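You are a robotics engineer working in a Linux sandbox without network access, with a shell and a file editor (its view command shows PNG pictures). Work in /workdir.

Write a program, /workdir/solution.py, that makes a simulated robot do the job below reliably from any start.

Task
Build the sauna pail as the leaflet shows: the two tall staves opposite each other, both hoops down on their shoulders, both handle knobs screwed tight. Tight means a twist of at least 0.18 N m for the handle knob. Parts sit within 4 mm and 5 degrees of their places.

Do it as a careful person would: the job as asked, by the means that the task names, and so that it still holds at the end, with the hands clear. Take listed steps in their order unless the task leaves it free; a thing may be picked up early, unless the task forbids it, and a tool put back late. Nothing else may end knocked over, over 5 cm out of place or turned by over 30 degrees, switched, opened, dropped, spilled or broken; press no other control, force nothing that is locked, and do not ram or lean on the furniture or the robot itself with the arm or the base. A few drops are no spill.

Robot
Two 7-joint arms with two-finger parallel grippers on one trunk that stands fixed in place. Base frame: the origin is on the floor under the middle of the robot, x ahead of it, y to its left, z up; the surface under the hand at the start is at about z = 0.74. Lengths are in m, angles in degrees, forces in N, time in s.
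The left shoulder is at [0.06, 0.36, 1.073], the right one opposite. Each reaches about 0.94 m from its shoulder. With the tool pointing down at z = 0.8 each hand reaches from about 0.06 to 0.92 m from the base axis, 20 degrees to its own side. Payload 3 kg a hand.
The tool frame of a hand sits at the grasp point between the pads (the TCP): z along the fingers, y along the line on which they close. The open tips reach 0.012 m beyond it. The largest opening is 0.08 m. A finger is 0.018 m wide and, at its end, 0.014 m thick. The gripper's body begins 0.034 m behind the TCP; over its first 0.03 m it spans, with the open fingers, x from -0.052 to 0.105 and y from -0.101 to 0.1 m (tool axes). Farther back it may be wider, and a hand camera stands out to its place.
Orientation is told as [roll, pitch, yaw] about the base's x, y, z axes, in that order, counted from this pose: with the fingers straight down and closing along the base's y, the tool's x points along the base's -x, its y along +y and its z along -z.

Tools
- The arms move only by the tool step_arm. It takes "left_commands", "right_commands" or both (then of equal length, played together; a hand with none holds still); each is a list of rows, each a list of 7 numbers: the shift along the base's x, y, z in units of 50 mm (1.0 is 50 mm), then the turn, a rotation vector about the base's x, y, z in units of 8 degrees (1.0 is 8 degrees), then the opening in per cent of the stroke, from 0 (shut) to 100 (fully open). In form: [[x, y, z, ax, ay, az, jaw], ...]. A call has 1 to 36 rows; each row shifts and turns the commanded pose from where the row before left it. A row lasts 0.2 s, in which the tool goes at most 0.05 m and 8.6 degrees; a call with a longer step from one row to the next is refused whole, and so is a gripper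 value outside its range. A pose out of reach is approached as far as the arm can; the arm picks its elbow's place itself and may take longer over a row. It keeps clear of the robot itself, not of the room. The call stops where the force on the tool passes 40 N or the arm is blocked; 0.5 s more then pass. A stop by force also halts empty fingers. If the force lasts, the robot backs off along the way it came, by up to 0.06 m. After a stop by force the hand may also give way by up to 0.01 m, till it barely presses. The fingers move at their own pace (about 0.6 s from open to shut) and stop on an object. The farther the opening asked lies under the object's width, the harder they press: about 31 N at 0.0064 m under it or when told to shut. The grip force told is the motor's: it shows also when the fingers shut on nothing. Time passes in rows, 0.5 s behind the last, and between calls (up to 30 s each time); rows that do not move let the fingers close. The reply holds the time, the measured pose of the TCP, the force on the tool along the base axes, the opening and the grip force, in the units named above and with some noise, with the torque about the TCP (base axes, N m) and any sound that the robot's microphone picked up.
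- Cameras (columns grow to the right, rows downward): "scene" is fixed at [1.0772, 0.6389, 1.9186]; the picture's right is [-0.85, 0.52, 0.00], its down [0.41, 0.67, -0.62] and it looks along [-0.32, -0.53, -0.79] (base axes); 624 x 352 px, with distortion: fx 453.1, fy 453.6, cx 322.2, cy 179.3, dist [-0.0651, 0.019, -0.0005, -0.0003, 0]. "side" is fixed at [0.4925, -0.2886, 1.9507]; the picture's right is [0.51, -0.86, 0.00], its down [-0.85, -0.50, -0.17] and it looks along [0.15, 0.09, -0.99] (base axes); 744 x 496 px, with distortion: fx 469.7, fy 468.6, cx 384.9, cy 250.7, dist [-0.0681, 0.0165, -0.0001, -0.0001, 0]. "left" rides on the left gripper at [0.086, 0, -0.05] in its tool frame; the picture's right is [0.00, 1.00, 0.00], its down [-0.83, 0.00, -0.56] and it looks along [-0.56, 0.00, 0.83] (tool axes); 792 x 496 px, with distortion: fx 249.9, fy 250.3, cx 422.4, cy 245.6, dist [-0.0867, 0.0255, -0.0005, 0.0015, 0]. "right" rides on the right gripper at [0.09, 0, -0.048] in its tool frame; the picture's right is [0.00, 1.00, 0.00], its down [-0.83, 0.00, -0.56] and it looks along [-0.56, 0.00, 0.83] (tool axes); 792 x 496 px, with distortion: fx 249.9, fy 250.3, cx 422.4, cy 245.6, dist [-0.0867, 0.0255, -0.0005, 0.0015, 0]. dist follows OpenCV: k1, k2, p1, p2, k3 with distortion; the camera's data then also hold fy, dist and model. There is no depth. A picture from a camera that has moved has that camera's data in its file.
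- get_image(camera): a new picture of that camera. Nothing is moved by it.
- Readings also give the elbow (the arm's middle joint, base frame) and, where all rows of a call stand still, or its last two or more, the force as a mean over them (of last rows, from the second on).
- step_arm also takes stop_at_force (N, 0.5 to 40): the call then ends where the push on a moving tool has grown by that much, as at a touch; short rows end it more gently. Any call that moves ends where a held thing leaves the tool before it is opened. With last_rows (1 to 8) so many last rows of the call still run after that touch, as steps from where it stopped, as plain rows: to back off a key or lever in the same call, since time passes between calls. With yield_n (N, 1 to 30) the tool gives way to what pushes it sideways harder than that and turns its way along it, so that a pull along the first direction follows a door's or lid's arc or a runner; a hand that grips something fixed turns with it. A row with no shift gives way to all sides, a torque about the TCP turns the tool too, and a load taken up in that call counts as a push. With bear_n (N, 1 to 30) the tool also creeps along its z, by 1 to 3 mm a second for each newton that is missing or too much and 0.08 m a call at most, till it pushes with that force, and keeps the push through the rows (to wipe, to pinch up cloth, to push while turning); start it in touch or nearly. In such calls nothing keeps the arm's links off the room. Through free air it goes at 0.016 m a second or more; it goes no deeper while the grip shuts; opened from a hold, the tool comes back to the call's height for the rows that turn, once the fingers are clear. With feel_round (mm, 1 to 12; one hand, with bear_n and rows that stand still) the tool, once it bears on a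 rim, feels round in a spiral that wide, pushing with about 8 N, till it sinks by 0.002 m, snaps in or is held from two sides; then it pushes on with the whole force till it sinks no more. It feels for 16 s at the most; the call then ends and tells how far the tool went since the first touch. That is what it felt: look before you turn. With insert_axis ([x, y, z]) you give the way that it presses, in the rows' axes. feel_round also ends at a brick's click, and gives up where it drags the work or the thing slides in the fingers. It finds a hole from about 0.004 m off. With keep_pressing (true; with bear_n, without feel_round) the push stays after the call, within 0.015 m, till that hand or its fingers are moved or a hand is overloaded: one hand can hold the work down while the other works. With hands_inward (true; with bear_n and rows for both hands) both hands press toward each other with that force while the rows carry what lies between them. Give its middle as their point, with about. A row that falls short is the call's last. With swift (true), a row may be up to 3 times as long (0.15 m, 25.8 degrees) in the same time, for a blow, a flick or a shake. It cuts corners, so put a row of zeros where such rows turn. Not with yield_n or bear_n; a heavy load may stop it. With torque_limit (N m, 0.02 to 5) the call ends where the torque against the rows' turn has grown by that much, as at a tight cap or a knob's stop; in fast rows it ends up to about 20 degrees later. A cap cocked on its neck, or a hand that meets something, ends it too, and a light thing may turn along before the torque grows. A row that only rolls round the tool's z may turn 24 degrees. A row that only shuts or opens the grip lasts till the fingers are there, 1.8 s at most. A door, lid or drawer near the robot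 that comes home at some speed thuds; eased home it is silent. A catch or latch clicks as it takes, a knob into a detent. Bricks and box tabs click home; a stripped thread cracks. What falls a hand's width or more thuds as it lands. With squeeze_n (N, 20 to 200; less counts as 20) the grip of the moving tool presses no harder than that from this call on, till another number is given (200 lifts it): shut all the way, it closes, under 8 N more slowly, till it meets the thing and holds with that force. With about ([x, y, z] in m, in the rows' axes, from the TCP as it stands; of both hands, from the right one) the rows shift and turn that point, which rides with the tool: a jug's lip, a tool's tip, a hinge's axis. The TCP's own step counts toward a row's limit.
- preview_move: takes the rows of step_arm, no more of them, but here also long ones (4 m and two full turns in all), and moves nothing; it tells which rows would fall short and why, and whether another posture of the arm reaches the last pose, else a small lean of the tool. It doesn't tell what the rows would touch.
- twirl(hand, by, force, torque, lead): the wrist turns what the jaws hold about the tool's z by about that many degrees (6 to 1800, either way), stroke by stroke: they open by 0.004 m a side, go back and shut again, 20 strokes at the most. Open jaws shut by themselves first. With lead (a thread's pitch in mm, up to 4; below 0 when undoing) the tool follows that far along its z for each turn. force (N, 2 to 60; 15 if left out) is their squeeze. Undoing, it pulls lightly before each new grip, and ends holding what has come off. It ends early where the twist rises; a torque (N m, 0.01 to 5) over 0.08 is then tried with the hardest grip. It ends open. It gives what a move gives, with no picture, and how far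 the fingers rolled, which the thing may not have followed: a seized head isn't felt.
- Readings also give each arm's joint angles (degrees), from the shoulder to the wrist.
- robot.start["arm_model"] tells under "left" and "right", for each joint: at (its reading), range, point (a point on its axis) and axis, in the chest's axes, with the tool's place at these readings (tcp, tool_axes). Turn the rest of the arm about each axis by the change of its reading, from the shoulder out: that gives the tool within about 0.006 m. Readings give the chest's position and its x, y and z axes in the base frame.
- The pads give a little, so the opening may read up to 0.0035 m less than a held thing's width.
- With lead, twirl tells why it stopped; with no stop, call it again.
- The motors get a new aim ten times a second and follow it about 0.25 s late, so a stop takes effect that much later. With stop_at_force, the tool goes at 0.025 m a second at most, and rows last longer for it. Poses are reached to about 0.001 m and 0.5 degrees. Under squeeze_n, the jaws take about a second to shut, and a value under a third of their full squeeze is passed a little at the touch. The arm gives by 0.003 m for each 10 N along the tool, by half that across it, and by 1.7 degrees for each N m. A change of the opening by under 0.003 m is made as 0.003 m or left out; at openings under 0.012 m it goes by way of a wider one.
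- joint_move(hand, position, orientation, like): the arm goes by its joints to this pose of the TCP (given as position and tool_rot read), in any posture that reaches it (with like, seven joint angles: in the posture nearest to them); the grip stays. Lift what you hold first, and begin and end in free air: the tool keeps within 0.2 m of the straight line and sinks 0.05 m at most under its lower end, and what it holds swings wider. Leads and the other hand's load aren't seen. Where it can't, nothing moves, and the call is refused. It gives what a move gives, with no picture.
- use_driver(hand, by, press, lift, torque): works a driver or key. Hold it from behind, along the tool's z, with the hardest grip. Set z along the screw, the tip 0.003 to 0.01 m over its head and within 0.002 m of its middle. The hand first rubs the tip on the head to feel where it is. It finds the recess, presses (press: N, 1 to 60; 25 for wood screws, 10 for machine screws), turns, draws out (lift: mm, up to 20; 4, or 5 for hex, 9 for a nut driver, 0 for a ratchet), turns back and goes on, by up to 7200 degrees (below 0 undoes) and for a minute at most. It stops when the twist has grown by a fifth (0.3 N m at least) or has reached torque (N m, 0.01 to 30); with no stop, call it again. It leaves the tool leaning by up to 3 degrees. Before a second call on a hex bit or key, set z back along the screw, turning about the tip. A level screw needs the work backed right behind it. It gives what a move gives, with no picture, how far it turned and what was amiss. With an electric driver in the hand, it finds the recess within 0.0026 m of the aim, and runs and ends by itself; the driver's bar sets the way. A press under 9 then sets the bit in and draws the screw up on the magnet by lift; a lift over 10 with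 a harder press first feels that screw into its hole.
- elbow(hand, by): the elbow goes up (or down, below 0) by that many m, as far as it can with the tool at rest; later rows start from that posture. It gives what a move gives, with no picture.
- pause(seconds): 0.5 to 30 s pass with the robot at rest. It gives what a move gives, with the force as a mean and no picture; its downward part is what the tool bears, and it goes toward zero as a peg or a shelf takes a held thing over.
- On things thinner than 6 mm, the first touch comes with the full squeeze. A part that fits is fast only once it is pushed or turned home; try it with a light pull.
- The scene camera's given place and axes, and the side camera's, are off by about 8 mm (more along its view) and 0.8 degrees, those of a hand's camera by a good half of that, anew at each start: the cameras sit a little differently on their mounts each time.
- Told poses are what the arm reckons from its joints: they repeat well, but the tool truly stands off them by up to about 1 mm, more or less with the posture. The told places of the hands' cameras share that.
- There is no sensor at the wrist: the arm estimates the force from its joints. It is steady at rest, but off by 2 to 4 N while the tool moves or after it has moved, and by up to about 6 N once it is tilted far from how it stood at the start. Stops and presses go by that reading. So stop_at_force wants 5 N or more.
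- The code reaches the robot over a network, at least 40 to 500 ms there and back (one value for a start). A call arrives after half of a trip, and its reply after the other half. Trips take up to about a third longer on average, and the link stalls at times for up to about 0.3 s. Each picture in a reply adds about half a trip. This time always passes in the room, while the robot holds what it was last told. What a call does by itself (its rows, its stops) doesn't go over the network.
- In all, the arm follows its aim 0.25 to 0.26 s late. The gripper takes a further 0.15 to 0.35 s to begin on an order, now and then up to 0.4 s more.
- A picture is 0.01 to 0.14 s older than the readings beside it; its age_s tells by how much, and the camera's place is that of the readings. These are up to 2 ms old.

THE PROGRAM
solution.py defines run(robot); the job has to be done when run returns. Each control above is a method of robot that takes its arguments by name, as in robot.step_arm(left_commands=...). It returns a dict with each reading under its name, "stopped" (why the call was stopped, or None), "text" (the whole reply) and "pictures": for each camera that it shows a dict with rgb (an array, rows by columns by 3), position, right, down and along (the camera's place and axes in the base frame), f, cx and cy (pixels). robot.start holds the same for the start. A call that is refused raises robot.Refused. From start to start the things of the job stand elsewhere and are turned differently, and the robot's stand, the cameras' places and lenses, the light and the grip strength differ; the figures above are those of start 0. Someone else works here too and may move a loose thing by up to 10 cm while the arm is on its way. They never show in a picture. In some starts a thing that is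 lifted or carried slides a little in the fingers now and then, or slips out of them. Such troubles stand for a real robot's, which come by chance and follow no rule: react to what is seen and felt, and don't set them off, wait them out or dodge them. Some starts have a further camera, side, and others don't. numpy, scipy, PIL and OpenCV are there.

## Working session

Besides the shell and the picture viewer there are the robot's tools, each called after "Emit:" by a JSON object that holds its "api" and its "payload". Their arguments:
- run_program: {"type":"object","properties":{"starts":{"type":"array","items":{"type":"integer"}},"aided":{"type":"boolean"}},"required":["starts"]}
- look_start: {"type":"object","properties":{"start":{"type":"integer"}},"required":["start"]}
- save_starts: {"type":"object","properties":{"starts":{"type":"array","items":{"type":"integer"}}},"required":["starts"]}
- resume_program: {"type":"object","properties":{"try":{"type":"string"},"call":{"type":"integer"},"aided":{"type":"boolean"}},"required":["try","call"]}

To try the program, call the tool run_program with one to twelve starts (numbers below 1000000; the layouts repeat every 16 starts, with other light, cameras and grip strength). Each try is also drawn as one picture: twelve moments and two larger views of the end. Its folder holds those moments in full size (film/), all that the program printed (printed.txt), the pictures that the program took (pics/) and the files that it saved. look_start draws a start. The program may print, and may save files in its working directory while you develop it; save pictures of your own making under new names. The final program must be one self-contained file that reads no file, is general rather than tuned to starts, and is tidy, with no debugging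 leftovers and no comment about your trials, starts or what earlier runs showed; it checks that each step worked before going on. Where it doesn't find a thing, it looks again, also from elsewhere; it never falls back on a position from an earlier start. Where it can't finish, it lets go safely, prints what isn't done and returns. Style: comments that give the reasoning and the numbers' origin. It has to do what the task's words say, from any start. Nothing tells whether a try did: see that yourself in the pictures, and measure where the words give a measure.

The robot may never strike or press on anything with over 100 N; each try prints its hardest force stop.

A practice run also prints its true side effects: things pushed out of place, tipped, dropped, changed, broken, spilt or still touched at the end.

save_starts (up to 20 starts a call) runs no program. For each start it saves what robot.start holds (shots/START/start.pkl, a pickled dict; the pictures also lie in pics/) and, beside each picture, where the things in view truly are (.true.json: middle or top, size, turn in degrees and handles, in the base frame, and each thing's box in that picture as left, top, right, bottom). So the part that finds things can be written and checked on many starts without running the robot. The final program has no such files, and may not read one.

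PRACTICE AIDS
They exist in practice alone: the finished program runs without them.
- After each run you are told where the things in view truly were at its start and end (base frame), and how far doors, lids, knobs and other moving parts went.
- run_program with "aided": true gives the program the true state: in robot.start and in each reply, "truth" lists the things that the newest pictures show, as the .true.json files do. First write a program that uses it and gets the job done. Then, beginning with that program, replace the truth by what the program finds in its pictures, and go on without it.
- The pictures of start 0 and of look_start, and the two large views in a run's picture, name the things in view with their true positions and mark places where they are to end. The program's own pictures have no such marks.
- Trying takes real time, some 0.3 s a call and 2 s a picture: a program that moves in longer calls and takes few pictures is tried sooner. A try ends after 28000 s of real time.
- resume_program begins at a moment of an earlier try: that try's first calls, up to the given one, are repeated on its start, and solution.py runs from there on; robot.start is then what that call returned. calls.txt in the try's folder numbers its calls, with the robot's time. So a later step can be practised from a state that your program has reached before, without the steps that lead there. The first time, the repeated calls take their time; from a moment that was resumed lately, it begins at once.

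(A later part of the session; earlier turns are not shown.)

```bash
cd /workdir; cat dev/src/60_job.py dev/src/90_run.py
```

```text
# ------------------------------------------------------------------ the job

def stave_grips(tall):
    """Across the thickness near the top, either way round. Leaning the hand over, and gripping
    5 mm off the middle, lets it pass close by a tall stave's neck."""
    x, z, width = (-0.0004, NECK_HEIGHT - 0.009, 0.010) if tall else (0.0006, STAVE_HEIGHT - 0.014, 0.012)
    angles = [(-20, 0), (-30, 0), (-40, 0), (-47, 0), (-53, 0)] if tall else [(0, 0), (-14, 0), (14, 0), (-30, 0.005)]
    return [Grip(tool(-offset * heading(yaw) + (x, 0, z), yaw, lean), width, 0.036, abs(lean) / 60)
            for yaw in (-90, 90) for lean, offset in angles]


def ear_grips(radius, z, leans):
    """The camera is over the hoop's middle, and the hand leans outward."""
    return [Grip(frame(yaw=ear) @ tool((radius, 0, z), 0, lean), 0.0136, 0.04, abs(lean - leans[0]) / 30)
            for ear in (0, 180) for lean in leans]


def wall_grips(radius, z, turns, leans):
    """One finger inside a round wall and one outside."""
    return [Grip(frame(yaw=turn) @ tool((radius, 0, z), yaw, lean), 0.0025, 0.03, abs(lean) / 60)
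            for turn in turns for yaw in (-90, 90) for lean in leans]


def bar_grips(offsets, leans):
    """Across the width; towards an end where the pail leaves no room for the hand in the middle."""
    return [Grip(frame(yaw=yaw) @ tool((x, 0, 0.016 if lean else 0.0135), 0, lean), 0.0256, 0.045, abs(x) / 0.05 + abs(lean) / 40)
            for yaw in (0, 180) for x in offsets for lean in leans]


def knob_grips(leans):
    """With each pad on two lobes."""
    return [Grip(tool((0, 0, 0.017 if lean else 0.015), yaw, lean), 0.029, 0.05, abs(lean) / 40)
            for yaw in range(0, 360, 60) for lean in leans]


# Grips for setting a part in its place, and spare ones for only laying it down elsewhere.
STAVE_GRIPS = {SHORT: stave_grips(False), TALL: stave_grips(True)}
GRIPS = {WIDE_HOOP: ear_grips(0.108, 0.017, (37, 45)),
         NARROW_HOOP: ear_grips(0.0995, 0.0135, (0, 10)),
         LINER: wall_grips(LINER_RADIUS - 0.0015, LINER_HEIGHT + 0.001, range(0, 360, 30), [0]),
         BAR: bar_grips([0], (0, 15)),
         KNOB: knob_grips([0])}
PAST_EARS = [turn for turn in range(0, 360, 15) if abs(wrap(turn, 180)) > 20]
SPARE_GRIPS = {WIDE_HOOP: wall_grips(0.092, 0.017, PAST_EARS, (0, -30, 30)),
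               NARROW_HOOP: wall_grips(0.088, 0.016, PAST_EARS, (0, -30, 30)),
               LINER: wall_grips(LINER_RADIUS - 0.0015, LINER_HEIGHT - 0.003, range(0, 360, 30), (0, -30, 30)),
               BAR: bar_grips((0, -0.03, 0.03, -0.06, 0.06, -0.086, 0.086), (0, -20, 20, -40, 40, 55)),
               KNOB: knob_grips((0, -20, 20, -40, 40, 55))}
# Heights over the bottom on a part's way down. It stops just above each edge that it could catch
# on, and just below where a picture can tell that it has passed. The last height is its seat's.
LEVELS = {WIDE_HOOP: (STUD_HEIGHT + 0.02, STAVE_HEIGHT + 0.01, SHOULDERS[1] + 0.005, SHOULDERS[0]),
          NARROW_HOOP: (STUD_HEIGHT + 0.02, NECK_HEIGHT + 0.005, NECK_HEIGHT - 0.015, STAVE_HEIGHT + 0.005, SHOULDERS[1]),
          LINER: (STUD_HEIGHT + 0.02, NECK_HEIGHT + 0.005, STAVE_HEIGHT + 0.005, STAVE_HEIGHT - 0.03, 0),
          BAR: (STUD_HEIGHT + 0.062, STUD_HEIGHT + 0.017, STUD_HEIGHT + 0.004, STUD_HEIGHT - 0.009, NECK_HEIGHT),
          KNOB: (STUD_HEIGHT + 0.03, STUD_HEIGHT)}
STAVE_LIFT = TENON + STAVE_HEIGHT + 0.02  # takes a tenon over the short staves
FINGERTIP = 0.012
NEAR_ENOUGH = 0.69  # the pail's middle from the right shoulder; the upright hand reaches 0.79 m
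ASKED, TWIST_ERROR = 0.18, 0.02  # N m: the task's twist, and the scatter of its reading
# The thread takes the stud from 0.7 mm off at most: aims in rings, no farther than twice that apart.
KNOB_AIMS = circle(0, 2) + circle(0.001, 6) + circle(0.002, 10) + circle(0.003, 14)
SCREWED = spread((1.5, 1.5, 2), (0.1, 0.1, 10))
TRIES = 5
Way = namedtuple("Way", "cost arm grip seat")


class Job(Bench):
    def __init__(self, robot):
        super().__init__(robot)
        somewhere = frame(TABLE * UP)
        self.pail = Thing("pail", BOTTOM, somewhere)
        self.rack = Thing("rack", RACK, somewhere)
        self.staves = [Thing("short stave", SHORT, slot, self.rack) for slot in RACK_SLOTS]
        self.wide = Thing("wide hoop", WIDE_HOOP, somewhere)
        self.narrow = Thing("narrow hoop", NARROW_HOOP, somewhere)
        self.liner = Thing("liner", LINER, somewhere)
        self.bar = Thing("handle bar", BAR, somewhere)
        self.knobs = [Thing(name, KNOB, somewhere) for name in ("first knob", "second knob")]
        self.parts = [self.wide, self.narrow, self.liner, self.bar] + self.knobs  # in the leaflet's order
        self.done, self.plan = [], []
        self.overviews = 0

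    @property
    def filled(self):
        """The staves in the pail by their slots' numbers. The tall ones go into 0 and 6."""
        slots = {round(yaw_of(stave.local) / 30) % 12: stave for stave in self.staves if stave.parent is self.pail}
        return {k: stave for k, stave in slots.items() if stave.rests_on(Place(SLOTS[k], self.pail))}

    def seats(self, part):
        """The part's place in the pail, in each turn that will do. The hoops' ears stand square to the handle."""
        level = LEVELS[part.shape][-1]
        if part in self.knobs:
            return [Place(SLOTS[6 * self.knobs.index(part)] @ frame(level * UP), self.pail)]
        yaws = {LINER: range(0, 360, 30), BAR: (0, 180)}.get(part.shape, (-90, 90))
        return [Place(frame((BOTTOM_HEIGHT + level) * UP, yaw), self.pail) for yaw in yaws]

    # -------------------------------------------------------------- finding the parts

    def overview(self):
        """Pictures of the table from above everything on it, with the hand turned three ways.
        Each further time they are taken from other places."""
        side, views = (0, 1, -1)[self.overviews % 3], []
        self.overviews += 1
        for x, y, yaw in OVERVIEW:
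            self.travel(self.right, tool((x - 0.04 * side, y + 0.07 * side, 1.11), yaw + 20 * side))
            views.append(self.right.look())
        return views

    def find_parts(self):
        self.things = []
        for arm in (self.left, self.right):
            arm.step(arm.rows(arm.path([(shifted(arm.pose, (1.12 - arm.position[2]) * UP), FREE)])))
        self.park(self.left)
        views = self.overview()
        # The camera's mount is unknown so far: find the bottom in one picture, then fit both to all.
        if not any(self.search(self.pail, [view], freedom=spread((10, 10, 8), (0.5, 0.5, 10))) for view in views):
            raise Trouble("the pail's bottom is not to be seen")
        self.pail.pose = on_table(self.pail.pose)
        self.things.append(self.pail)
        for count in range(1, len(views) + 1):
            fit(self.pail, views[:count], self.things, reach=0.012, calibrate=True)
        self.things += [self.rack] + self.staves
        for stave in self.staves:
            stave.name, stave.shape = "short stave", SHORT
        if not self.search(self.rack, views):
            raise Trouble("the rack is not to be seen")
        for stave in sorted(self.staves, key=lambda stave: self.neck_seen(stave, views))[-2:]:
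            stave.name, stave.shape = "tall stave", TALL
        for part in [self.liner, self.wide, self.narrow, self.bar] + self.knobs:
            if not self.search(part, views):
                raise Trouble(f"the {part.name} is not to be seen")
            self.things.append(part)
        self.top = bare_table(views, self.things)
        if not self.calibrate(self.right, self.pail, [(180, -20), (70, 0), (-50, -25)], views):
            raise Trouble("the pictures of the pail's bottom don't agree")

    def neck_seen(self, stave, views):
        neck = Thing("neck", NECK, stave.pose)
        return match([neck], views, self.things + [neck])[0]

    def calibrate(self, arm, thing, angles, views=()):
        """Close looks at a thing's slots from several sides tell how the camera sits on the hand."""
        views, before = list(views) + self.views_of(arm, thing.position, angles, 0.13), (arm.mount, thing.pose)
        for reach in (0.015, 0.005):
            thing.pose = on_table(thing.pose)
            fit(thing, views, self.things, reach=reach, calibrate=True)
        # Each picture has to agree: the thing may have been moved between two of them.
        shares = [share for share, count in (match([thing], [view], self.things) for view in views) if count >= FEW]
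        say('shares', np.round(shares, 2))
        arm.calibrated = len(shares) >= 3 and min(shares) >= SURE
        if not arm.calibrated:
            arm.mount, thing.pose = before
        return arm.calibrated

    def use(self, arm):
        """Gets an arm ready to work. The two arms' readings disagree by up to 3 mm, so each goes
        by its own camera."""
        self.park(self.left if arm is self.right else self.right)
        if not arm.calibrated and not self.calibrate(arm, self.rack, [(0, 0), (90, -15), (-90, -15), (-170, 0)]):
            self.seek(self.use(self.right), self.rack)
            raise Trouble("the pictures of the rack don't agree")
        return arm

    # -------------------------------------------------------------- planning

    def sites(self):
        return [Thing("stave", TALL if k % 6 == 0 else SHORT, slot, self.pail) for k, slot in enumerate(SLOTS)]

    def plan_staves(self):
        """The cheapest (stave, grip, slot) sequence in the leaflet's order, or None. Whether a grip
        can be used depends on which staves stand near it then, in the rack and in the pail."""
        arm, filled = self.right, self.filled
        sites = self.sites() + [stave for stave in self.staves if stave not in filled.values()]
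        room, ways = Room(sites + [t for t in self.things if t not in self.staves]), {}
        for k, site in enumerate(sites):
            for n, grip in enumerate(STAVE_GRIPS[site.shape] if k not in filled else []):
                rise = 0.08 if site.shape is TALL and k < 12 else STAVE_LIFT
                gaps, cost = self.column(arm, site.pose @ grip.pose, grip.opening, room, rise)
                outside = shifted(site.pose @ frame((0.01 * (k < 12), 0, 0)) @ grip.pose, rise * UP)
                if gaps is not None and gaps[len(sites):].min() > SNUG and arm.posture(outside):
                    ways[k, n] = cost + grip.cost, {m for m in range(len(sites)) if m != k and gaps[m] < SNUG}
        moves = {}
        for (source, n), (slot, m) in itertools.product(ways, ways):
            if slot < 12 <= source and n == m and sites[source].shape is sites[slot].shape:
                (one, beside), (two, near) = ways[source, n], ways[slot, n]
                moves.setdefault((source, slot), []).append((one + two, n, (beside | near) - {source, slot}))
        known = {}

        def best(taken):
            empty = [[k for k in ks if k not in taken] for ks in ((0, 6), range(1, 6), range(7, 12))]
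            slots = empty[0] or next((side for side in empty[1:] if 0 < len(side) < 5), empty[1] + empty[2])
            if slots and taken not in known:
                known[taken] = np.inf, None
                for source, slot in itertools.product(taken, slots):
                    free = [(cost, n) for cost, n, blocks in moves.get((source, slot), []) if taken.isdisjoint(blocks)]
                    if free:
                        cost, n = min(free)
                        after, rest = best(taken ^ {source, slot})
                        cost += after + 0.5 * ({(slot - 1) % 12, (slot + 1) % 12} <= taken)  # a tight fit
                        if cost < known[taken][0]:
                            known[taken] = cost, [(sites[source], STAVE_GRIPS[sites[source].shape][n], slot)] + rest
            return known[taken] if slots else (0.0, [])

        return best(frozenset(filled) | frozenset(range(12, len(sites))))[1]

    def room_for(self, part):
        """The other things as they will stand when the part's turn has come."""
        earlier = self.parts[:self.parts.index(part)]
        seated = [Thing(t.name, t.shape, self.seats(t)[0].pose) for t in earlier]
        return Room(self.sites() + seated + [t for t in self.things if t not in self.staves + earlier + [part]])

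    def ways(self, part):
        """The ways of holding the part in its place. The knobs are left to the right arm."""
        room, levels = self.room_for(part), LEVELS[part.shape]
        arms = [self.right] if part in self.knobs else [self.right, self.left]
        for arm, grip, seat in itertools.product(arms, GRIPS[part.shape], self.seats(part)):
            cost = self.effort(arm, seat.pose, grip, room, levels[0] - levels[-1])
            if cost < np.inf:
                yield Way(cost + (arm is self.left), arm, grip, seat)

    def cheapest(self, ways, pose, room):
        """Of the ways, the best one for also having the hand on the thing at that pose, or None."""
        best, least = None, np.inf
        for way in sorted(ways, key=lambda way: way.cost):
            cost = way.cost + self.effort(way.arm, pose, way.grip, room) if way.cost < least else np.inf
            if cost < least:
                best, least = way, cost
        return best

    def choose_handle(self):
        """Numbers the slots so that the whole job can be done where the bottom is. The tall staves
        best stand 25 degrees left of the right arm's line of reach: then its last joint has room
        for all the others."""
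        start, away = self.pail.pose, (self.pail.position - self.right.shoulder)[:2]
        turns = sorted(range(0, 360, 30), key=lambda turn: abs(wrap(yaw_of(start) + turn - bearing(away) - 25)))
        for turn in turns[:3] if np.linalg.norm(away) < NEAR_ENOUGH else []:
            self.pail.pose = start @ frame(yaw=turn)
            if all(any(self.ways(part)) for part in self.parts) and self.plan_staves():
                return True
        self.pail.pose = start
        return False

    # -------------------------------------------------------------- making room

    def choose_site(self):
        """The least shift of the bottom after which the job can be done, small things aside.
        It is aimed 15 mm nearer than it need be, since it lags behind the fingers that draw it."""
        start, small = self.pail.pose, [self.bar] + self.knobs
        room = self.room([self.pail] + small)
        poses = (pose for pose in self.free_places(self.pail, pitch=0.0125, despite=small)
                 if np.linalg.norm((pose[:3, 3] - self.right.shoulder)[:2]) < NEAR_ENOUGH - 0.015
                 and room.gaps([(BOTTOM, placed(start, p)) for p in np.linspace(start[:3, 3], pose[:3, 3], 8)[2:]]).min() > 0)
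        for pose in itertools.chain([start], itertools.islice(poses, 60)):
            self.pail.pose = placed(start, pose[:3, 3])
            good = self.choose_handle()
            self.pail.pose = placed(self.pail.pose, start[:3, 3])
< truncated lines 259-266 >
... + self.knobs:
            self.make_room(part, shift)
        if shift.any():
            self.draw(self.pail, shift)
            if not self.choose_handle():
                raise Trouble("the pail's bottom did not follow")

    def draw(self, thing, shift):
        """Slides a flat thing along under two fingertips."""
        arm, room = self.right, self.room([thing])
        away = (thing.position - arm.shoulder) * (1, 1, 0)
        spot = thing.position - np.clip(np.linalg.norm(away) - 0.75, 0, 0.06) * unit(away) + (thing.shape.high[2] + FINGERTIP) * UP
        grips = [Grip(inverse(thing.pose) @ tool(spot, bearing(away) + turn), 0, 0.06, abs(turn) / 180) for turn in range(-180, 180, 30)]
        way = self.cheapest([Way(self.effort(arm, thing.pose, grip, room), arm, grip, None) for grip in grips],
                            shifted(thing.pose, shift), room)
        if way is None:
            raise Trouble(f"the {thing.name} is out of reach")
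        arm.opening = way.grip.opening
        self.travel(arm, shifted(thing.pose @ way.grip.pose, 0.025 * UP))
        self.confirm(arm, thing, [arm.look()])
        # The arm gives 3 mm for 10 N, which is more than the bottom weighs; 2 mm are for errors.
        # It has to creep up to the touch, or its own mass strikes with 40 N.
        pose = shifted(thing.pose @ way.grip.pose, -0.005 * UP)
        arm.go((shifted(pose, 0.009 * UP), FINE), (pose, 0.0012), (shifted(pose, shift), FINE), rest=1)
        thing.pose = shifted(thing.pose, shift)
        arm.go((shifted(arm.pose, 0.1 * UP), NEAR), rest=1)
        views = [arm.look()]
        if not self.track(thing, views, reach=0.008):
            self.confirm(arm, thing, views)

    def make_room(self, part, shift=np.zeros(3)):
        """Gives the way to take the part and seat it when its turn has come and the pail is shifted
        by so much, or None. If there will be none as it lies, it is laid down elsewhere now."""
        self.pail.pose = shifted(self.pail.pose, shift)
        ways, then = list(self.ways(part)), self.room_for(part)
        self.pail.pose = shifted(self.pail.pose, -shift)

        def way_from(pose):
            in_the_way = shift.any() and then.gaps([(part.shape, pose)]).min() < SNUG
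            return None if in_the_way else self.cheapest(ways, pose, then)

        if ways and way_from(part.pose) is None:
            now = self.room([part])
            spares = [Way(self.effort(arm, part.pose, grip, now) + (arm is self.left), arm, grip, None)
                      for arm in (self.right, self.left) for grip in SPARE_GRIPS[part.shape]]
            spares = [way for way in spares if way.cost < np.inf]
            turns = [0] if part.shape in (KNOB, LINER) else range(-90, 90, 15)
            for pose in self.free_places(part, turns) if spares else []:
                # With a margin, as it won't lie exactly there.
                if all(way_from(shifted(pose, 0.008 * heading(angle))) for angle in (0, 120, 240)):
                    spare = self.cheapest(spares, pose, now)
                    if spare:
                        self.pick(self.use(spare.arm), part, spare.grip, Place(pose))
                        self.put_down(spare.arm, Place(pose))
                        break
        return way_from(part.pose)

    # -------------------------------------------------------------- the leaflet's steps

    def next_stave(self):
        if not self.filled:
            self.prepare()
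        # The places change a little with each look; a plan that has held so far still holds then.
        self.plan = self.plan_staves() or [move for move in self.plan if move[0].parent is self.rack]
        if not self.plan:
            raise Trouble("the staves are out of reach")
        stave, grip, slot = self.plan[0]
        arm, seat = self.use(self.right), Place(SLOTS[slot], self.pail)
        self.pick(arm, stave, grip, seat, STAVE_LIFT)
        # The staves are wedges: 6 mm further out there are 3 mm more between the neighbours.
        self.lower(arm, seat, [(0.006, 0, 0.06 if stave.shape is TALL else STAVE_LIFT), (0.006, 0, TENON + 0.006)])

    def fetch(self, part):
        way = self.make_room(part)
        if way is None:
            raise Trouble(f"the {part.name} is out of reach")
        self.pick(self.use(way.arm), part, way.grip, way.seat)
        return way.arm, way.seat

    def seated(self, part):
        return any(part.rests_on(seat) for seat in self.seats(part))

    def set_part(self, part):
        """A hoop, the liner or the bar."""
        if not self.seated(part):
            arm, seat = self.fetch(part)
            stops = [(0, 0, level - LEVELS[part.shape][-1]) for level in LEVELS[part.shape][:-1]]
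            if part is self.bar:
                height = stops.pop(0)[2]
                one, two = self.survey(arm, seat, [(0, side, height) for side in (0.048, -0.048)], (0, 6))
                seat = Place(frame((*(one + two)[:2] / 2, seat.local[2, 3]), yaw_of(seat.local) + bearing(one - two)), self.pail)
            self.lower(arm, seat, stops, surveyed=part is self.bar)
        # The hand's camera has not seen a hoop go down the last part of the way.
        if part in (self.wide, self.narrow):
            self.sits(part, part.place, self.side_views(self.use(self.right)))
            if not self.seated(part):
                raise Trouble(f"the {part.name} is not down on its shoulder")
        self.done.append(part)

    def side_views(self, arm):
        """The pail from the robot's side, along the handle and across it."""
        yaws = sorted((yaw_of(self.pail.pose) + turn for turn in range(0, 360, 90)), key=lambda yaw: abs(wrap(yaw - 40)))
        return self.views_of(arm, self.pail.position, [(yaw, -25) for yaw in yaws[:2]], 0.2, back=0.19)

    def survey(self, arm, seat, offsets, slots):
        """Gives the studs' tips in the pail's frame. The tall staves have some play, and the held
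        thing hides their studs: so it is moved to either side, and each stave's lean is measured."""
        views = []
        for offset in offsets:
            self.travel(arm, self.holding(arm, seat, offset))
            views.append(self.watch(arm, seat))
        self.confirm(arm, self.pail, views)
        for slot in slots:
            self.track(self.filled[slot], views, LEANING, start=self.pail.pose @ SLOTS[slot])
        return [carry(self.filled[slot].local, STUD_HEIGHT * UP) for slot in slots]

    def start_knob(self, knob, slot):
        """Sets the knob on its stud, and keeps the fingers shut on it."""
        arm, seat = self.fetch(knob)
        turn = tool_angles(arm.grip.pose)[0]  # taken off, so that the camera is over the pail's middle
        seat = Place(seat.local @ frame(yaw=-turn), self.pail)
        tip, = self.survey(arm, seat, [carry(frame(yaw=turn), (-0.015, side, 0.02)) for side in (0.035, -0.035)], [slot])
        seat = Place(placed(seat.local, tip), self.pail)
        self.travel(arm, self.holding(arm, seat, (0, 0, 0.008)))
        # The stud enters the thread by 3 mm, which shows against a first touch beside the hole.
        heights = []
        for x, y in [0.006 * heading(turn + 90)[:2], *KNOB_AIMS]:
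            self.watch(arm, seat)
            arm.go((self.holding(arm, seat, (x, y, 0.004)), FINE), rest=1)
            arm.touch(*(self.holding(arm, seat, (x, y, z)) for z in (0.003, -0.006)))
            arm.step(arm.still(4), bear_n=6)
            heights.append((knob.position - seat.position)[2])
            say('knob touch', delta(seat.pose, knob.pose))
            if heights[-1] < heights[0] - 0.0015:
                knob.place, arm.held = Place(inverse(self.pail.pose) @ knob.pose, self.pail), None
                return
            arm.go((shifted(arm.pose, 0.008 * UP), FINE), rest=1)
        raise Trouble(f"the {knob.name} won't go on its stud")

    def grip_knob(self, knob):
        """Comes down round a knob on its stud, with the last joint near the middle of its range."""
        arm = self.right
        yaw = tool_angles(arm.pose)[0] + arm.sense * (arm.joints[6] - arm.last_joint.mean()) + 45
        pose = tool(knob.position + 0.0155 * UP, yaw_of(knob.pose) + 60 * round((yaw - yaw_of(knob.pose)) / 60))
        arm.opening = 0.044
        self.travel(arm, shifted(pose, 0.015 * UP))
        arm.go((pose, FINE))

    def find_knob(self, knob, seat):
        """Lets go of a knob and sees how far down its stud it is."""
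        arm = self.right
        arm.set_opening(0.044)
        arm.go((shifted(arm.pose, 0.015 * UP), FINE), rest=1)
        views, found = [arm.look()], []
        knob.place = Place(seat.pose)  # has no say while the pail, which may have turned along, is fitted
        self.track(self.pail, views, reach=0.008)
        for rise, yaw in itertools.product((0, 0.003, 0.006), (0, 20, 40)):
            knob.place = Place(seat.local @ frame(rise * UP, yaw), self.pail)
            fit(knob, views, self.things, SCREWED, 0.003)
            found.append((match([knob], views, self.things)[0] - 10 * rise, knob.local))
        share, knob.local = max(found, key=lambda result: result[0])
        say('knob seen', round(share, 2), delta(seat.pose, knob.pose))
        if share < 0.5:
            arm.held = knob
            arm.lose()

    def set_knob(self, knob):
        arm, slot = self.right, 6 * self.knobs.index(knob)
        if knob.parent is self.pail:
            self.grip_knob(knob)
        else:
            self.start_knob(knob, slot)
        seat = Place(self.filled[slot].local @ frame((NECK_HEIGHT + BAR_HEIGHT) * UP), self.pail)
        # Six turns of an M6 thread, in calls of about a minute; never on till the fingertips are on the bar.
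        for _ in range(6):
            reply = arm.read(self.robot.twirl(hand=arm.name, by=1800, force=15, torque=0.12, lead=1.0))
            if reply["stopped"] or (arm.position - seat.position)[2] < FINGERTIP:
                break
        self.find_knob(knob, seat)
        if knob.excess(seat) > 0.003:
            raise Trouble(f"the {knob.name} is not down on the bar")
        twist = self.tighten(knob)
        self.find_knob(knob, seat)
        if twist < ASKED + 1.5 * TWIST_ERROR:
            raise Trouble(f"the {knob.name} is not tight")
        self.done.append(knob)

    def tighten(self, knob):
        """Strokes of 6 degrees, each with a new grip, till one of them takes the twist asked for
        with a safe margin. Gives the highest twist that the knob has taken."""
        arm, best = self.right, 0.0
        self.grip_knob(knob)
        for _ in range(12):
            arm.set_opening(0.0)
            # By its own weight the pail would turn along from 0.2 N m on; aiming 3 mm lower adds 10 N.
            arm.step([[0, 0, -0.003 / 0.05, 0, 0, 0, 0]] + [[0, 0, 0, 0, 0, -3 / 8, 0]] * 2 + arm.still(1))
            # The reading's error changes by 0.1 N m as the arm moves, but not as the fingers let go.
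            loaded = arm.twist
            arm.set_opening(0.044)
            best = max(best, loaded - arm.twist)
            say('stroke', round(loaded - arm.twist, 2))
            arm.step([[0, 0, 0.003 / 0.05, 0, 0, 0, 100 * arm.opening / STROKE]])
            if best >= ASKED + 3.5 * TWIST_ERROR:
                break
        return best

    def inspect(self):
        """A last look at the whole pail. Gives the parts that it shows out of their places."""
        views = self.side_views(self.use(self.right))
        return [part for part in self.parts[:4] if self.sits(part, part.place, views) and not self.seated(part)]

    # -------------------------------------------------------------- when something goes wrong

    def put_back(self, arm):
        if arm.source.parent is None:
            self.put_down(arm, arm.source)
        else:
            self.lower(arm, arm.source, [(0, 0, STAVE_LIFT), (0, 0, TENON + 0.006)])

    def locate(self, arm):
        """Finds what has slipped out: where it came from or where it was to go, or else on the table."""
        thing, below = arm.lost, arm.lost.place
        arm.set_opening(arm.grip.opening)
        for place in (arm.source, arm.target):
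            if place.parent is not None and thing.shape is not KNOB and np.linalg.norm((place.position - below.position)[:2]) < 0.05:
                thing.place = place
                top = place.position + thing.shape.high[2] * UP
                views = self.side_views(arm) if thing in (self.wide, self.narrow) else self.views_of(arm, top, [(0, 0), (90, 0)], 0.08)
                if self.sits(thing, place, views):
                    break
        else:
            thing.place = below
            if thing.shape not in APPEARANCE or not self.seek(arm, thing):
                raise Trouble(f"the {thing.name} is not to be found")
        arm.lost = None

    def attempt(self, step, *arguments):
        """Each try at a step begins with empty hands, and with every thing's place known."""
        for tries_left in reversed(range(TRIES)):
            try:
                for arm in (self.left, self.right):
                    if arm.held is not None:
                        self.put_back(arm)
                    if arm.lost is not None:
                        self.locate(arm)
                return step(*arguments)
            except (Trouble, self.robot.Refused) as trouble:
                if not tries_left:
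                    raise Trouble(str(trouble)) from trouble

    def finish(self):
        """Sets down what is still held, and takes both hands clear."""
        for arm in (self.left, self.right):
            for place in itertools.islice(self.free_places(arm.held), 0, 40, 8) if arm.held else []:
                with suppress(Trouble, self.robot.Refused):
                    if arm.held is not None:
                        self.put_down(arm, Place(place))
            with suppress(Trouble, self.robot.Refused):
                arm.held = None
                arm.set_opening(max(arm.opening, 0.04))
                self.park(arm)

    # -------------------------------------------------------------- the order of work

    def build(self):
        if not self.right.calibrated:
            self.attempt(self.find_parts)
        while len(self.filled) < 12:
            self.attempt(self.next_stave)
        for part in self.parts:
            if part not in self.done:
                self.attempt(self.set_knob if part in self.knobs else self.set_part, part)
        for part in self.attempt(self.inspect):
            self.done.remove(part)

    def undone(self):
        missing = 12 - len(self.filled)
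        return [f"{missing} of the staves"] * (missing > 0) + [f"the {part.name}" for part in self.parts if part not in self.done]


def run(robot):
    job = Job(robot)
    try:
        job.build()
    except Trouble as trouble:
        print(f"Stopped: {trouble}.")
    finally:
        job.finish()
    undone = job.undone()
    print(f"Not done: {', '.join(undone)}." if undone else "The pail is built.")
```

```bash
cd /workdir; sed -n 252,272p dev/src/60_job.py; cat dev/build.py; cat dev/debug.py; cat dev/lg.sh; cat dev/m_slide.py; cat dev/lib.py
```

```text
        poses = (pose for pose in self.free_places(self.pail, pitch=0.0125, despite=small)
                 if np.linalg.norm((pose[:3, 3] - self.right.shoulder)[:2]) < NEAR_ENOUGH - 0.015
                 and room.gaps([(BOTTOM, placed(start, p)) for p in np.linspace(start[:3, 3], pose[:3, 3], 8)[2:]]).min() > 0)
        for pose in itertools.chain([start], itertools.islice(poses, 60)):
            self.pail.pose = placed(start, pose[:3, 3])
            good = self.choose_handle()
            self.pail.pose = placed(self.pail.pose, start[:3, 3])
            if good:
                return (pose - start)[:3, 3] * (1, 1, 0)
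        raise Trouble("there is no place for the pail within reach")

    def prepare(self):
        """Once the pail stands, it can't be drawn nearer, nor can the hand get at small things close to it."""
        shift = self.choose_site()
        for part in [self.bar] + self.knobs:
            self.make_room(part, shift)
        if shift.any():
            self.draw(self.pail, shift)
            if not self.choose_handle():
                raise Trouble("the pail's bottom did not follow")

# usage: build.py final | dev [main.py] [run_folder call]
import sys,glob,pickle,base64,re,shutil
src=''.join(open(f).read() for f in sorted(glob.glob('/workdir/dev/src/*.py')))
if sys.argv[1]!='final':
    args=sys.argv[2:]; src+=open('/workdir/dev/debug.py').read()
    if args and args[0].endswith('.py'): src+=open(args.pop(0)).read()
    res=None
    if args:
        st=pickle.load(open(f'{args[0]}/state_{int(args[1]):03d}.pkl','rb'))
        first=pickle.load(open('/workdir/shots/0/start.pkl','rb'))
        for p in first['pictures'].values(): p.pop('rgb')
        res=base64.b64encode(pickle.dumps((st,first,int(args[1])))).decode()
    src+=f'\nRESUME = {res!r}\n'
compile(src,'solution.py','exec'); open('/workdir/solution.py','w').write(src)


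# ===================== DEV ONLY =====================
import pickle, time, base64, traceback
_run = run
class Tap:
    def __init__(s, robot): s.r = robot; s.n = 0; s.clock = 0; s.start = robot.start; s.Refused = robot.Refused; s.log = open('log.txt', 'w')
    def __getattr__(s, name):
        def call(**kw):
            rep = getattr(s.r, name)(**kw); s.n += 1; s.clock = rep.get('clock', s.clock); s.last = rep
            h = kw.get('hand') or ('left' if 'left_commands' in kw else 'right')
            if name != 'get_image' and h + '_position' in rep:
                s.log.write(f"#{s.n} t={s.clock:.1f} {name} {h} rows={len(kw.get(h + '_commands', []))} { {k: v for k, v in kw.items() if 'commands' not in k and k != 'hand'} } p={rep[h + '_position']} r={rep[h + '_tool_rot']} F={rep[h + '_contact_force']} M={rep[h + '_moment']} w={rep[h + '_gripper_width']} g={rep[h + '_gripper_force']} q={np.round(rep[h + '_joint angles']).astype(int).tolist()} stop={rep['stopped']}\n")
                extra = [l for l in rep['text'].splitlines() if l.strip() and not l.split(':')[0].strip().startswith(('left_', 'right_', 'clock', 'chest'))]
                if extra: s.log.write('    ' + ' | '.join(extra)[:600] + '\n')
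            else: s.log.write(f"#{s.n} {name} {kw if name == 'get_image' else rep.get('text', '')[:300]}\n")
            s.log.flush()
            return rep
        return call
def say(*a): TAP.log.write('  > ' + ' '.join(map(str, a)) + '\n'); TAP.log.flush()
def show(t): return f"{t.name} {np.round(t.position*1e3,1)} yaw {yaw_of(t.pose):.1f} tilt {tilt_of(t.pose):.1f}"
def delta(a, b):
    d = inverse(a) @ b; return f"{np.round(d[:3,3]*1e3,1)} {np.round(Rotation.from_matrix(d[:3,:3]).as_rotvec(degrees=True),1)}"
SHAPES = {k: v for k, v in list(globals().items()) if isinstance(v, Shape)}
class Pick(pickle.Pickler):
    def persistent_id(s, o):
        if isinstance(o, Shape): return next((k for k, v in SHAPES.items() if v is o), None)
        if isinstance(o, Tap): return 'robot'
class Unpick(pickle.Unpickler):
    def persistent_load(s, k): return TAP if k == 'robot' else SHAPES[k]
def plain(job):
    ts = job.things
    def ref(v):
        if isinstance(v, Thing): return ('T', next(i for i, t in enumerate(allt) if t is v))
        if isinstance(v, Place): return ('P', (v.local, ref(v.parent)))
        if isinstance(v, Arm): return ('A', v.name)
        if isinstance(v, Grip): return ('G', tuple(v))
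        if isinstance(v, list) or type(v) is tuple: return ('L', [ref(x) for x in v])
        if isinstance(v, dict): return ('D', {k: ref(x) for k, x in v.items()})
        return ('V', v)
    allt = [job.pail, job.rack, job.wide, job.narrow, job.liner, job.bar] + job.knobs + job.staves
    T = [(t.name, next((k for k, v in SHAPES.items() if v is t.shape), None), t.local, ref(t.parent)) for t in allt]
    J = {k: ref(v) for k, v in vars(job).items() if k not in ('robot', 'left', 'right', 'views')}
    A = {a.name: {k: ref(v) for k, v in vars(a).items() if k != 'robot'} for a in (job.left, job.right)}
    return dict(T=T, J=J, A=A)
def restore(job, st):
    allt = [job.pail, job.rack, job.wide, job.narrow, job.liner, job.bar] + job.knobs + job.staves
    def de(r):
        k, v = r
        return allt[v] if k == 'T' else Place(v[0], de(v[1])) if k == 'P' else Grip(*v) if k == 'G' else getattr(job, v) if k == 'A' else [de(x) for x in v] if k == 'L' else {a: de(x) for a, x in v.items()} if k == 'D' else v
    for t, (n, s, l, p) in zip(allt, st['T']): t.name, t.shape, t.local, t.parent = n, SHAPES[s] if s else t.shape, l, de(p)
    for k, v in st['J'].items():
        if not isinstance(getattr(type(job), k, None), property): setattr(job, k, de(v))
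    for n, a in st['A'].items():
        for k, v in a.items(): setattr(getattr(job, n), k, de(v))
def checkpoint(tag):
    if TAP: pickle.dump(plain(JOB), open(f'state_{TAP.n:03d}.pkl', 'wb')); say('STATE', TAP.n, tag)
def overlay(view, group, things, scale=1.5):
    P, T, O, K = view.outline(group, things); im = cv2.resize(view.lens['rgb'], None, fx=scale, fy=scale, interpolation=cv2.INTER_CUBIC)
    if len(P):
        off, slope, c = view.edges(P, T, O, K, 0.002); u = (view.project(P) + .5) * scale - .5
        ok = (np.abs(off) < np.maximum(1.5, 0.0012 * np.linalg.norm(slope, axis=1))) & (c > 1.5 * FAINT)
        for p, g, k in zip(u, ok, K): cv2.circle(im, (int(round(p[0])), int(round(p[1]))), 1, ((0, 255, 0) if k != 2 else (0, 255, 255)) if g else ((255, 0, 0) if k != 2 else (255, 0, 255)), -1)
    return np.ascontiguousarray(im[::-1, ::-1])
def hook(cls, name, after=None, before=None):
    if not hasattr(cls, name): return
    old = getattr(cls, name)
    def new(self, *a, **k):
        c = before(self, *a, **k) if before else None
        r = old(self, *a, **k)
        if after: after(self, c, r, *a, **k)
        return r
    setattr(cls, name, new)
def _looked(arm, c, view):
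    view.n = TAP.n; lens = dict(view.lens); lens['rgb'] = cv2.imencode('.png', lens['rgb'])[1]
    pickle.dump(dict(lens=lens, arm=arm.name, state=plain(JOB), truth=TAP.last.get('truth')), open(f'look_{TAP.n:03d}.pkl', 'wb'))
def _tracked(job, c, ok, thing, views, *a, **k):
    m = match(job.group(thing), views, job.things)
    say('track', thing.name, 'ok' if ok else 'FAILED', f'{m[0]:.2f} n={m[1]:.0f}', 'moved', delta(c, thing.pose), '->', show(thing))
def _searched(job, c, ok, thing, views, *a, **k):
    ts = job.things + [t for t in job.group(thing) if t not in job.things]; m = match(job.group(thing), views, ts)
    say('search', ok, f'{m[0]:.2f} n={m[1]:.0f}', show(thing))
TAP = JOB = None
def install():
    hook(Arm, 'look', _looked)
    hook(Bench, 'track', _tracked, lambda j, t, *a, **k: t.pose)
    hook(Bench, 'search', _searched)
    hook(Bench, 'follow', lambda j, c, ok, arm, view: say('follow', arm.held.name, 'ok' if arm.in_sight else 'FAILED', '%.2f n=%.0f' % match([arm.held], [view], j.things), round(view.ledges(arm.held, j.things), 1) if arm.held.shape in (SHORT, TALL) else '', 'SLID' * (c is not arm.grasp), 'in hand', delta(arm.grip.pose @ np.eye(4), inverse(arm.held.local))), lambda j, arm, v: arm.grasp)
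    hook(Bench, 'pick', before=lambda j, arm, t, g, *a, **k: say('PICK', arm.name, show(t), np.round(tool_angles(g.pose)), np.round(g.pose[:3, 3], 3)))
    hook(Bench, 'travel', lambda j, c, r, arm, goal, *a, **k: say('arrived', delta(goal, arm.pose), 'posture', (lambda p: p and (round(p.last_joint), round(p.swivel), round(p.stretch, 3), np.round(p.elbow, 2)))(arm.posture(goal)), 'elbow', np.round(arm.elbow, 2)))
    hook(Job, 'calibrate', lambda j, c, r, arm, *a, **k: say('mount', arm.name, delta(np.eye(4), arm.mount), show(j.pail)))
    for n in MARKS: hook(Job, n, before=lambda j, *a, n=n, **k: checkpoint(n + ' ' + ' '.join(x.name if isinstance(x, Thing) else str(np.round(tool_angles(x.pose))) if isinstance(x, Grip) else str(x) if isinstance(x, int) else '' for x in a)))
    build = Job.build
    def logged(self):
        try: build(self)
        except Trouble as e:
            say('GAVE UP', e, ' < '.join(f'{f.name}:{f.lineno}' for f in traceback.extract_tb((e.__cause__ or e).__traceback__)[::-1] if f.name != 'new')); raise
    Job.build = logged
    old = Trouble.__init__
    def init(self, *a): old(self, *a); say('TROUBLE', *a); print(TAP.n, *a)
    Trouble.__init__ = init
MARKS = ['draw', 'next_stave', 'set_part', 'set_knob', 'inspect', 'locate', 'put_back', 'finish', 'tighten']
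def run(robot):
    global TAP
    TAP = Tap(robot); install(); old = Job.__init__
    def init(self, robot):
        global JOB
        JOB = self
        if RESUME:
            now = robot.start; st, first, n = pickle.loads(base64.b64decode(RESUME)); robot.start = first; TAP.n = n
            old(self, robot); restore(self, st)
        else: old(self, robot)
    Job.__init__ = init
    try: (MAIN if 'MAIN' in globals() else _run)(TAP)
    except Exception as e:
        where = ' < '.join(f'{f.name}:{f.lineno}' for f in traceback.extract_tb(e.__traceback__)[::-1] if f.name not in ('new', 'run'))
        say('EXC', repr(e), where); print('EXC', repr(e)[:200], where[:200])
    checkpoint('end'); print('calls', TAP.n, 'clock', TAP.clock, 'cpu', round(time.process_time()))
#!/bin/bash
# lg.sh [run] : compact log
d=/workdir/runs/$1; [ -d "$d" ] || d=$(ls -d /workdir/runs/${1:-}* | tail -1)
sed -e "s/\(left\|right\) joints allow a turn about the tool's z of: \[[-0-9., ]*\]\( | \)\?//g; s/stops so far: [0-9]*, the hardest at [0-9]* N\( | \)\?//" $d/log.txt | grep -v -e '^ *$' -e get_image -e '^ *stopped in row' | sed -e 's/np.float64//g; s/step_arm //; s/ stop=None//; s/ M=\[[^]]*\]//; s/ {} / /; s/array//g; s/  */ /g; s/stopped in row/row/; s/ (\(left\|right\) hand)//; s/the force on the tool changed by.*/TOUCH/; s/; the commanded pose.*//; s/{.stop_at_force.: 8}/touch/; s/ q=\[[^]]*\]//; s/\[ /[/g; s/ \]/]/g'

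def MAIN(robot):
    job = Job(robot); old = Arm.set_opening; D = []
    def so(arm, o):
        if o == 0.0 and D: d = D.pop(); say('FAKE SLIDE', d); arm.go((shifted(arm.pose, d * UP), FINE), rest=1)
        old(arm, o)
    Arm.set_opening = so
    for d in (0.012, 0.004, 0.008, 0.016, 0.020, 0.006, 0.010):
        D.append(d)
        try: job.next_stave()
        except Trouble as e:
            a = job.right
            if a.held is not None:
                a.grasp = a.held.local = inverse(shifted(a.grip.pose, d * UP)); say('FORCED')
                try: job.lower(a, a.target, [(0.006, 0, STAVE_LIFT), (0.006, 0, TENON + 0.006)])
                except Trouble: break
            else: break
# dev only: load the sources and fake a robot for offline work
import glob, pickle, time, json
SRC=''.join(open(f).read() for f in sorted(glob.glob('/workdir/dev/src/*.py')))
exec(compile(SRC,'solution','exec'))
class Fake:
    def __init__(s,k): s.start=pickle.load(open(f'/workdir/shots/{k}/start.pkl','rb'))
def oldview(arm,run,tag,width=0.08):
    p=list(pickle.load(open(f'{run}/{tag}.pkl','rb'))['pictures'].values())[0]
    arm.pose=camera_pose(p)@inverse(arm.camera); arm.width=width
    return View(p,arm)
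def overlay(view,group,things,scale=2,crop=True):
    P,T,O,K=view.outline(group,things); im=cv2.resize(view.lens['rgb'],None,fx=scale,fy=scale,interpolation=cv2.INTER_CUBIC)
    if len(P):
        off,slope,c=view.edges(P,T,O,K,0.002); u=(view.project(P)+.5)*scale-.5
        ok=(np.abs(off)<np.maximum(1.5,0.0012*np.linalg.norm(slope,axis=1)))&(c>1.5*FAINT)
        for p,g,k in zip(u,ok,K): cv2.circle(im,(int(round(p[0])),int(round(p[1]))),1,((0,255,0) if k!=2 else (0,255,255)) if g else ((255,0,0) if k!=2 else (255,0,255)),-1)
    return np.ascontiguousarray(im[::-1,::-1])
def save(name,ims,ncol=2):
    H=max(i.shape[0] for i in ims); W=max(i.shape[1] for i in ims)
    ims=[np.pad(i,((0,H-i.shape[0]),(0,W-i.shape[1]),(0,0))) for i in ims]
    while len(ims)%ncol: ims.append(ims[0]*0)
    cv2.imwrite(f'/workdir/v/{name}.png',np.vstack([np.hstack(ims[i:i+ncol]) for i in range(0,len(ims),ncol)])[...,::-1])
def show(t): return f"{t.name} {np.round(t.position*1e3,1)} yaw {yaw_of(t.pose):.1f} tilt {tilt_of(t.pose):.1f}"
_dbg=open('/workdir/dev/debug.py').read()
exec(_dbg[_dbg.index('SHAPES ='):_dbg.index('class Pick')]); exec(_dbg[_dbg.index('def plain'):_dbg.index('def checkpoint')]); exec(_dbg[_dbg.index('def delta'):_dbg.index('SHAPES =')])
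def rundir(n): return glob.glob(f'/workdir/runs/{int(n):03d}_*')[0] if isinstance(n,int) else f'/workdir/runs/{n[0]:03d}_start{n[1]}'
def loadlook(run,n,job=None):
    d=pickle.load(open(f'{rundir(run)}/look_{n:03d}.pkl','rb')); d['lens']['rgb']=cv2.imdecode(d['lens']['rgb'],1)
    J=job or Job(Fake(0))
    if job is None: restore(J,d['state'])
    A=getattr(J,d['arm']); keep=A.pose,A.width; st=d['state']['A'][d['arm']]; A.pose,A.width=st['pose'][1],st['width'][1]
    v=View(d['lens'],A)
    if job is not None: A.pose,A.width=keep
    return J,v
def loadstate(run,n):
    J=Job(Fake(0)); restore(J,pickle.load(open(f'{rundir(run)}/state_{n:03d}.pkl','rb'))); return J
def looks(run): return sorted(int(f[-7:-4]) for f in glob.glob(rundir(run)+'/look_*.pkl'))
```

```bash
cd /workdir; cp -r dev/src dev/src_v5; ls runs | tail -20; ls runs/035_start30 | grep state; ls runs/035_start37 | grep state; ls runs/035_start31 | grep state;  ls runs/035_start26 | grep state; df -h /workdir | tail -1
```

```text
030_start22
030_start23
030_start24
030_start28
031_start17
032_start17
033_start17
034_start17
035_start25
035_start26
035_start27
035_start29
035_start30
035_start31
035_start32
035_start33
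035_start34
035_start35
035_start36
035_start37
state_018.pkl
state_039.pkl
state_046.pkl
state_082.pkl
state_095.pkl
state_100.pkl
state_104.pkl
state_108.pkl
state_112.pkl
state_121.pkl
state_018.pkl
state_039.pkl
state_057.pkl
state_068.pkl
state_073.pkl
state_077.pkl
state_081.pkl
state_085.pkl
state_094.pkl
state_018.pkl
state_052.pkl
state_066.pkl
state_079.pkl
state_093.pkl
state_106.pkl
state_119.pkl
state_133.pkl
state_147.pkl
state_161.pkl
state_180.pkl
state_188.pkl
state_196.pkl
state_204.pkl
state_212.pkl
state_219.pkl
state_018.pkl
state_038.pkl
state_057.pkl
state_071.pkl
state_084.pkl
state_097.pkl
state_110.pkl
state_123.pkl
state_137.pkl
state_151.pkl
state_164.pkl
state_178.pkl
state_191.pkl
state_204.pkl
state_279.pkl
state_282.pkl
state_286.pkl
state_287.pkl
state_288.pkl
state_337.pkl
state_343.pkl
state_346.pkl
state_368.pkl
state_385.pkl
state_405.pkl
state_456.pkl
state_476.pkl
state_508.pkl
state_524.pkl
state_528.pkl
state_532.pkl
/dev/vda        252G  6.7G   75G   9% /
```

```bash
cd /workdir; python dev/build.py dev; wc -l solution.py
```

```text
1895 solution.py
```

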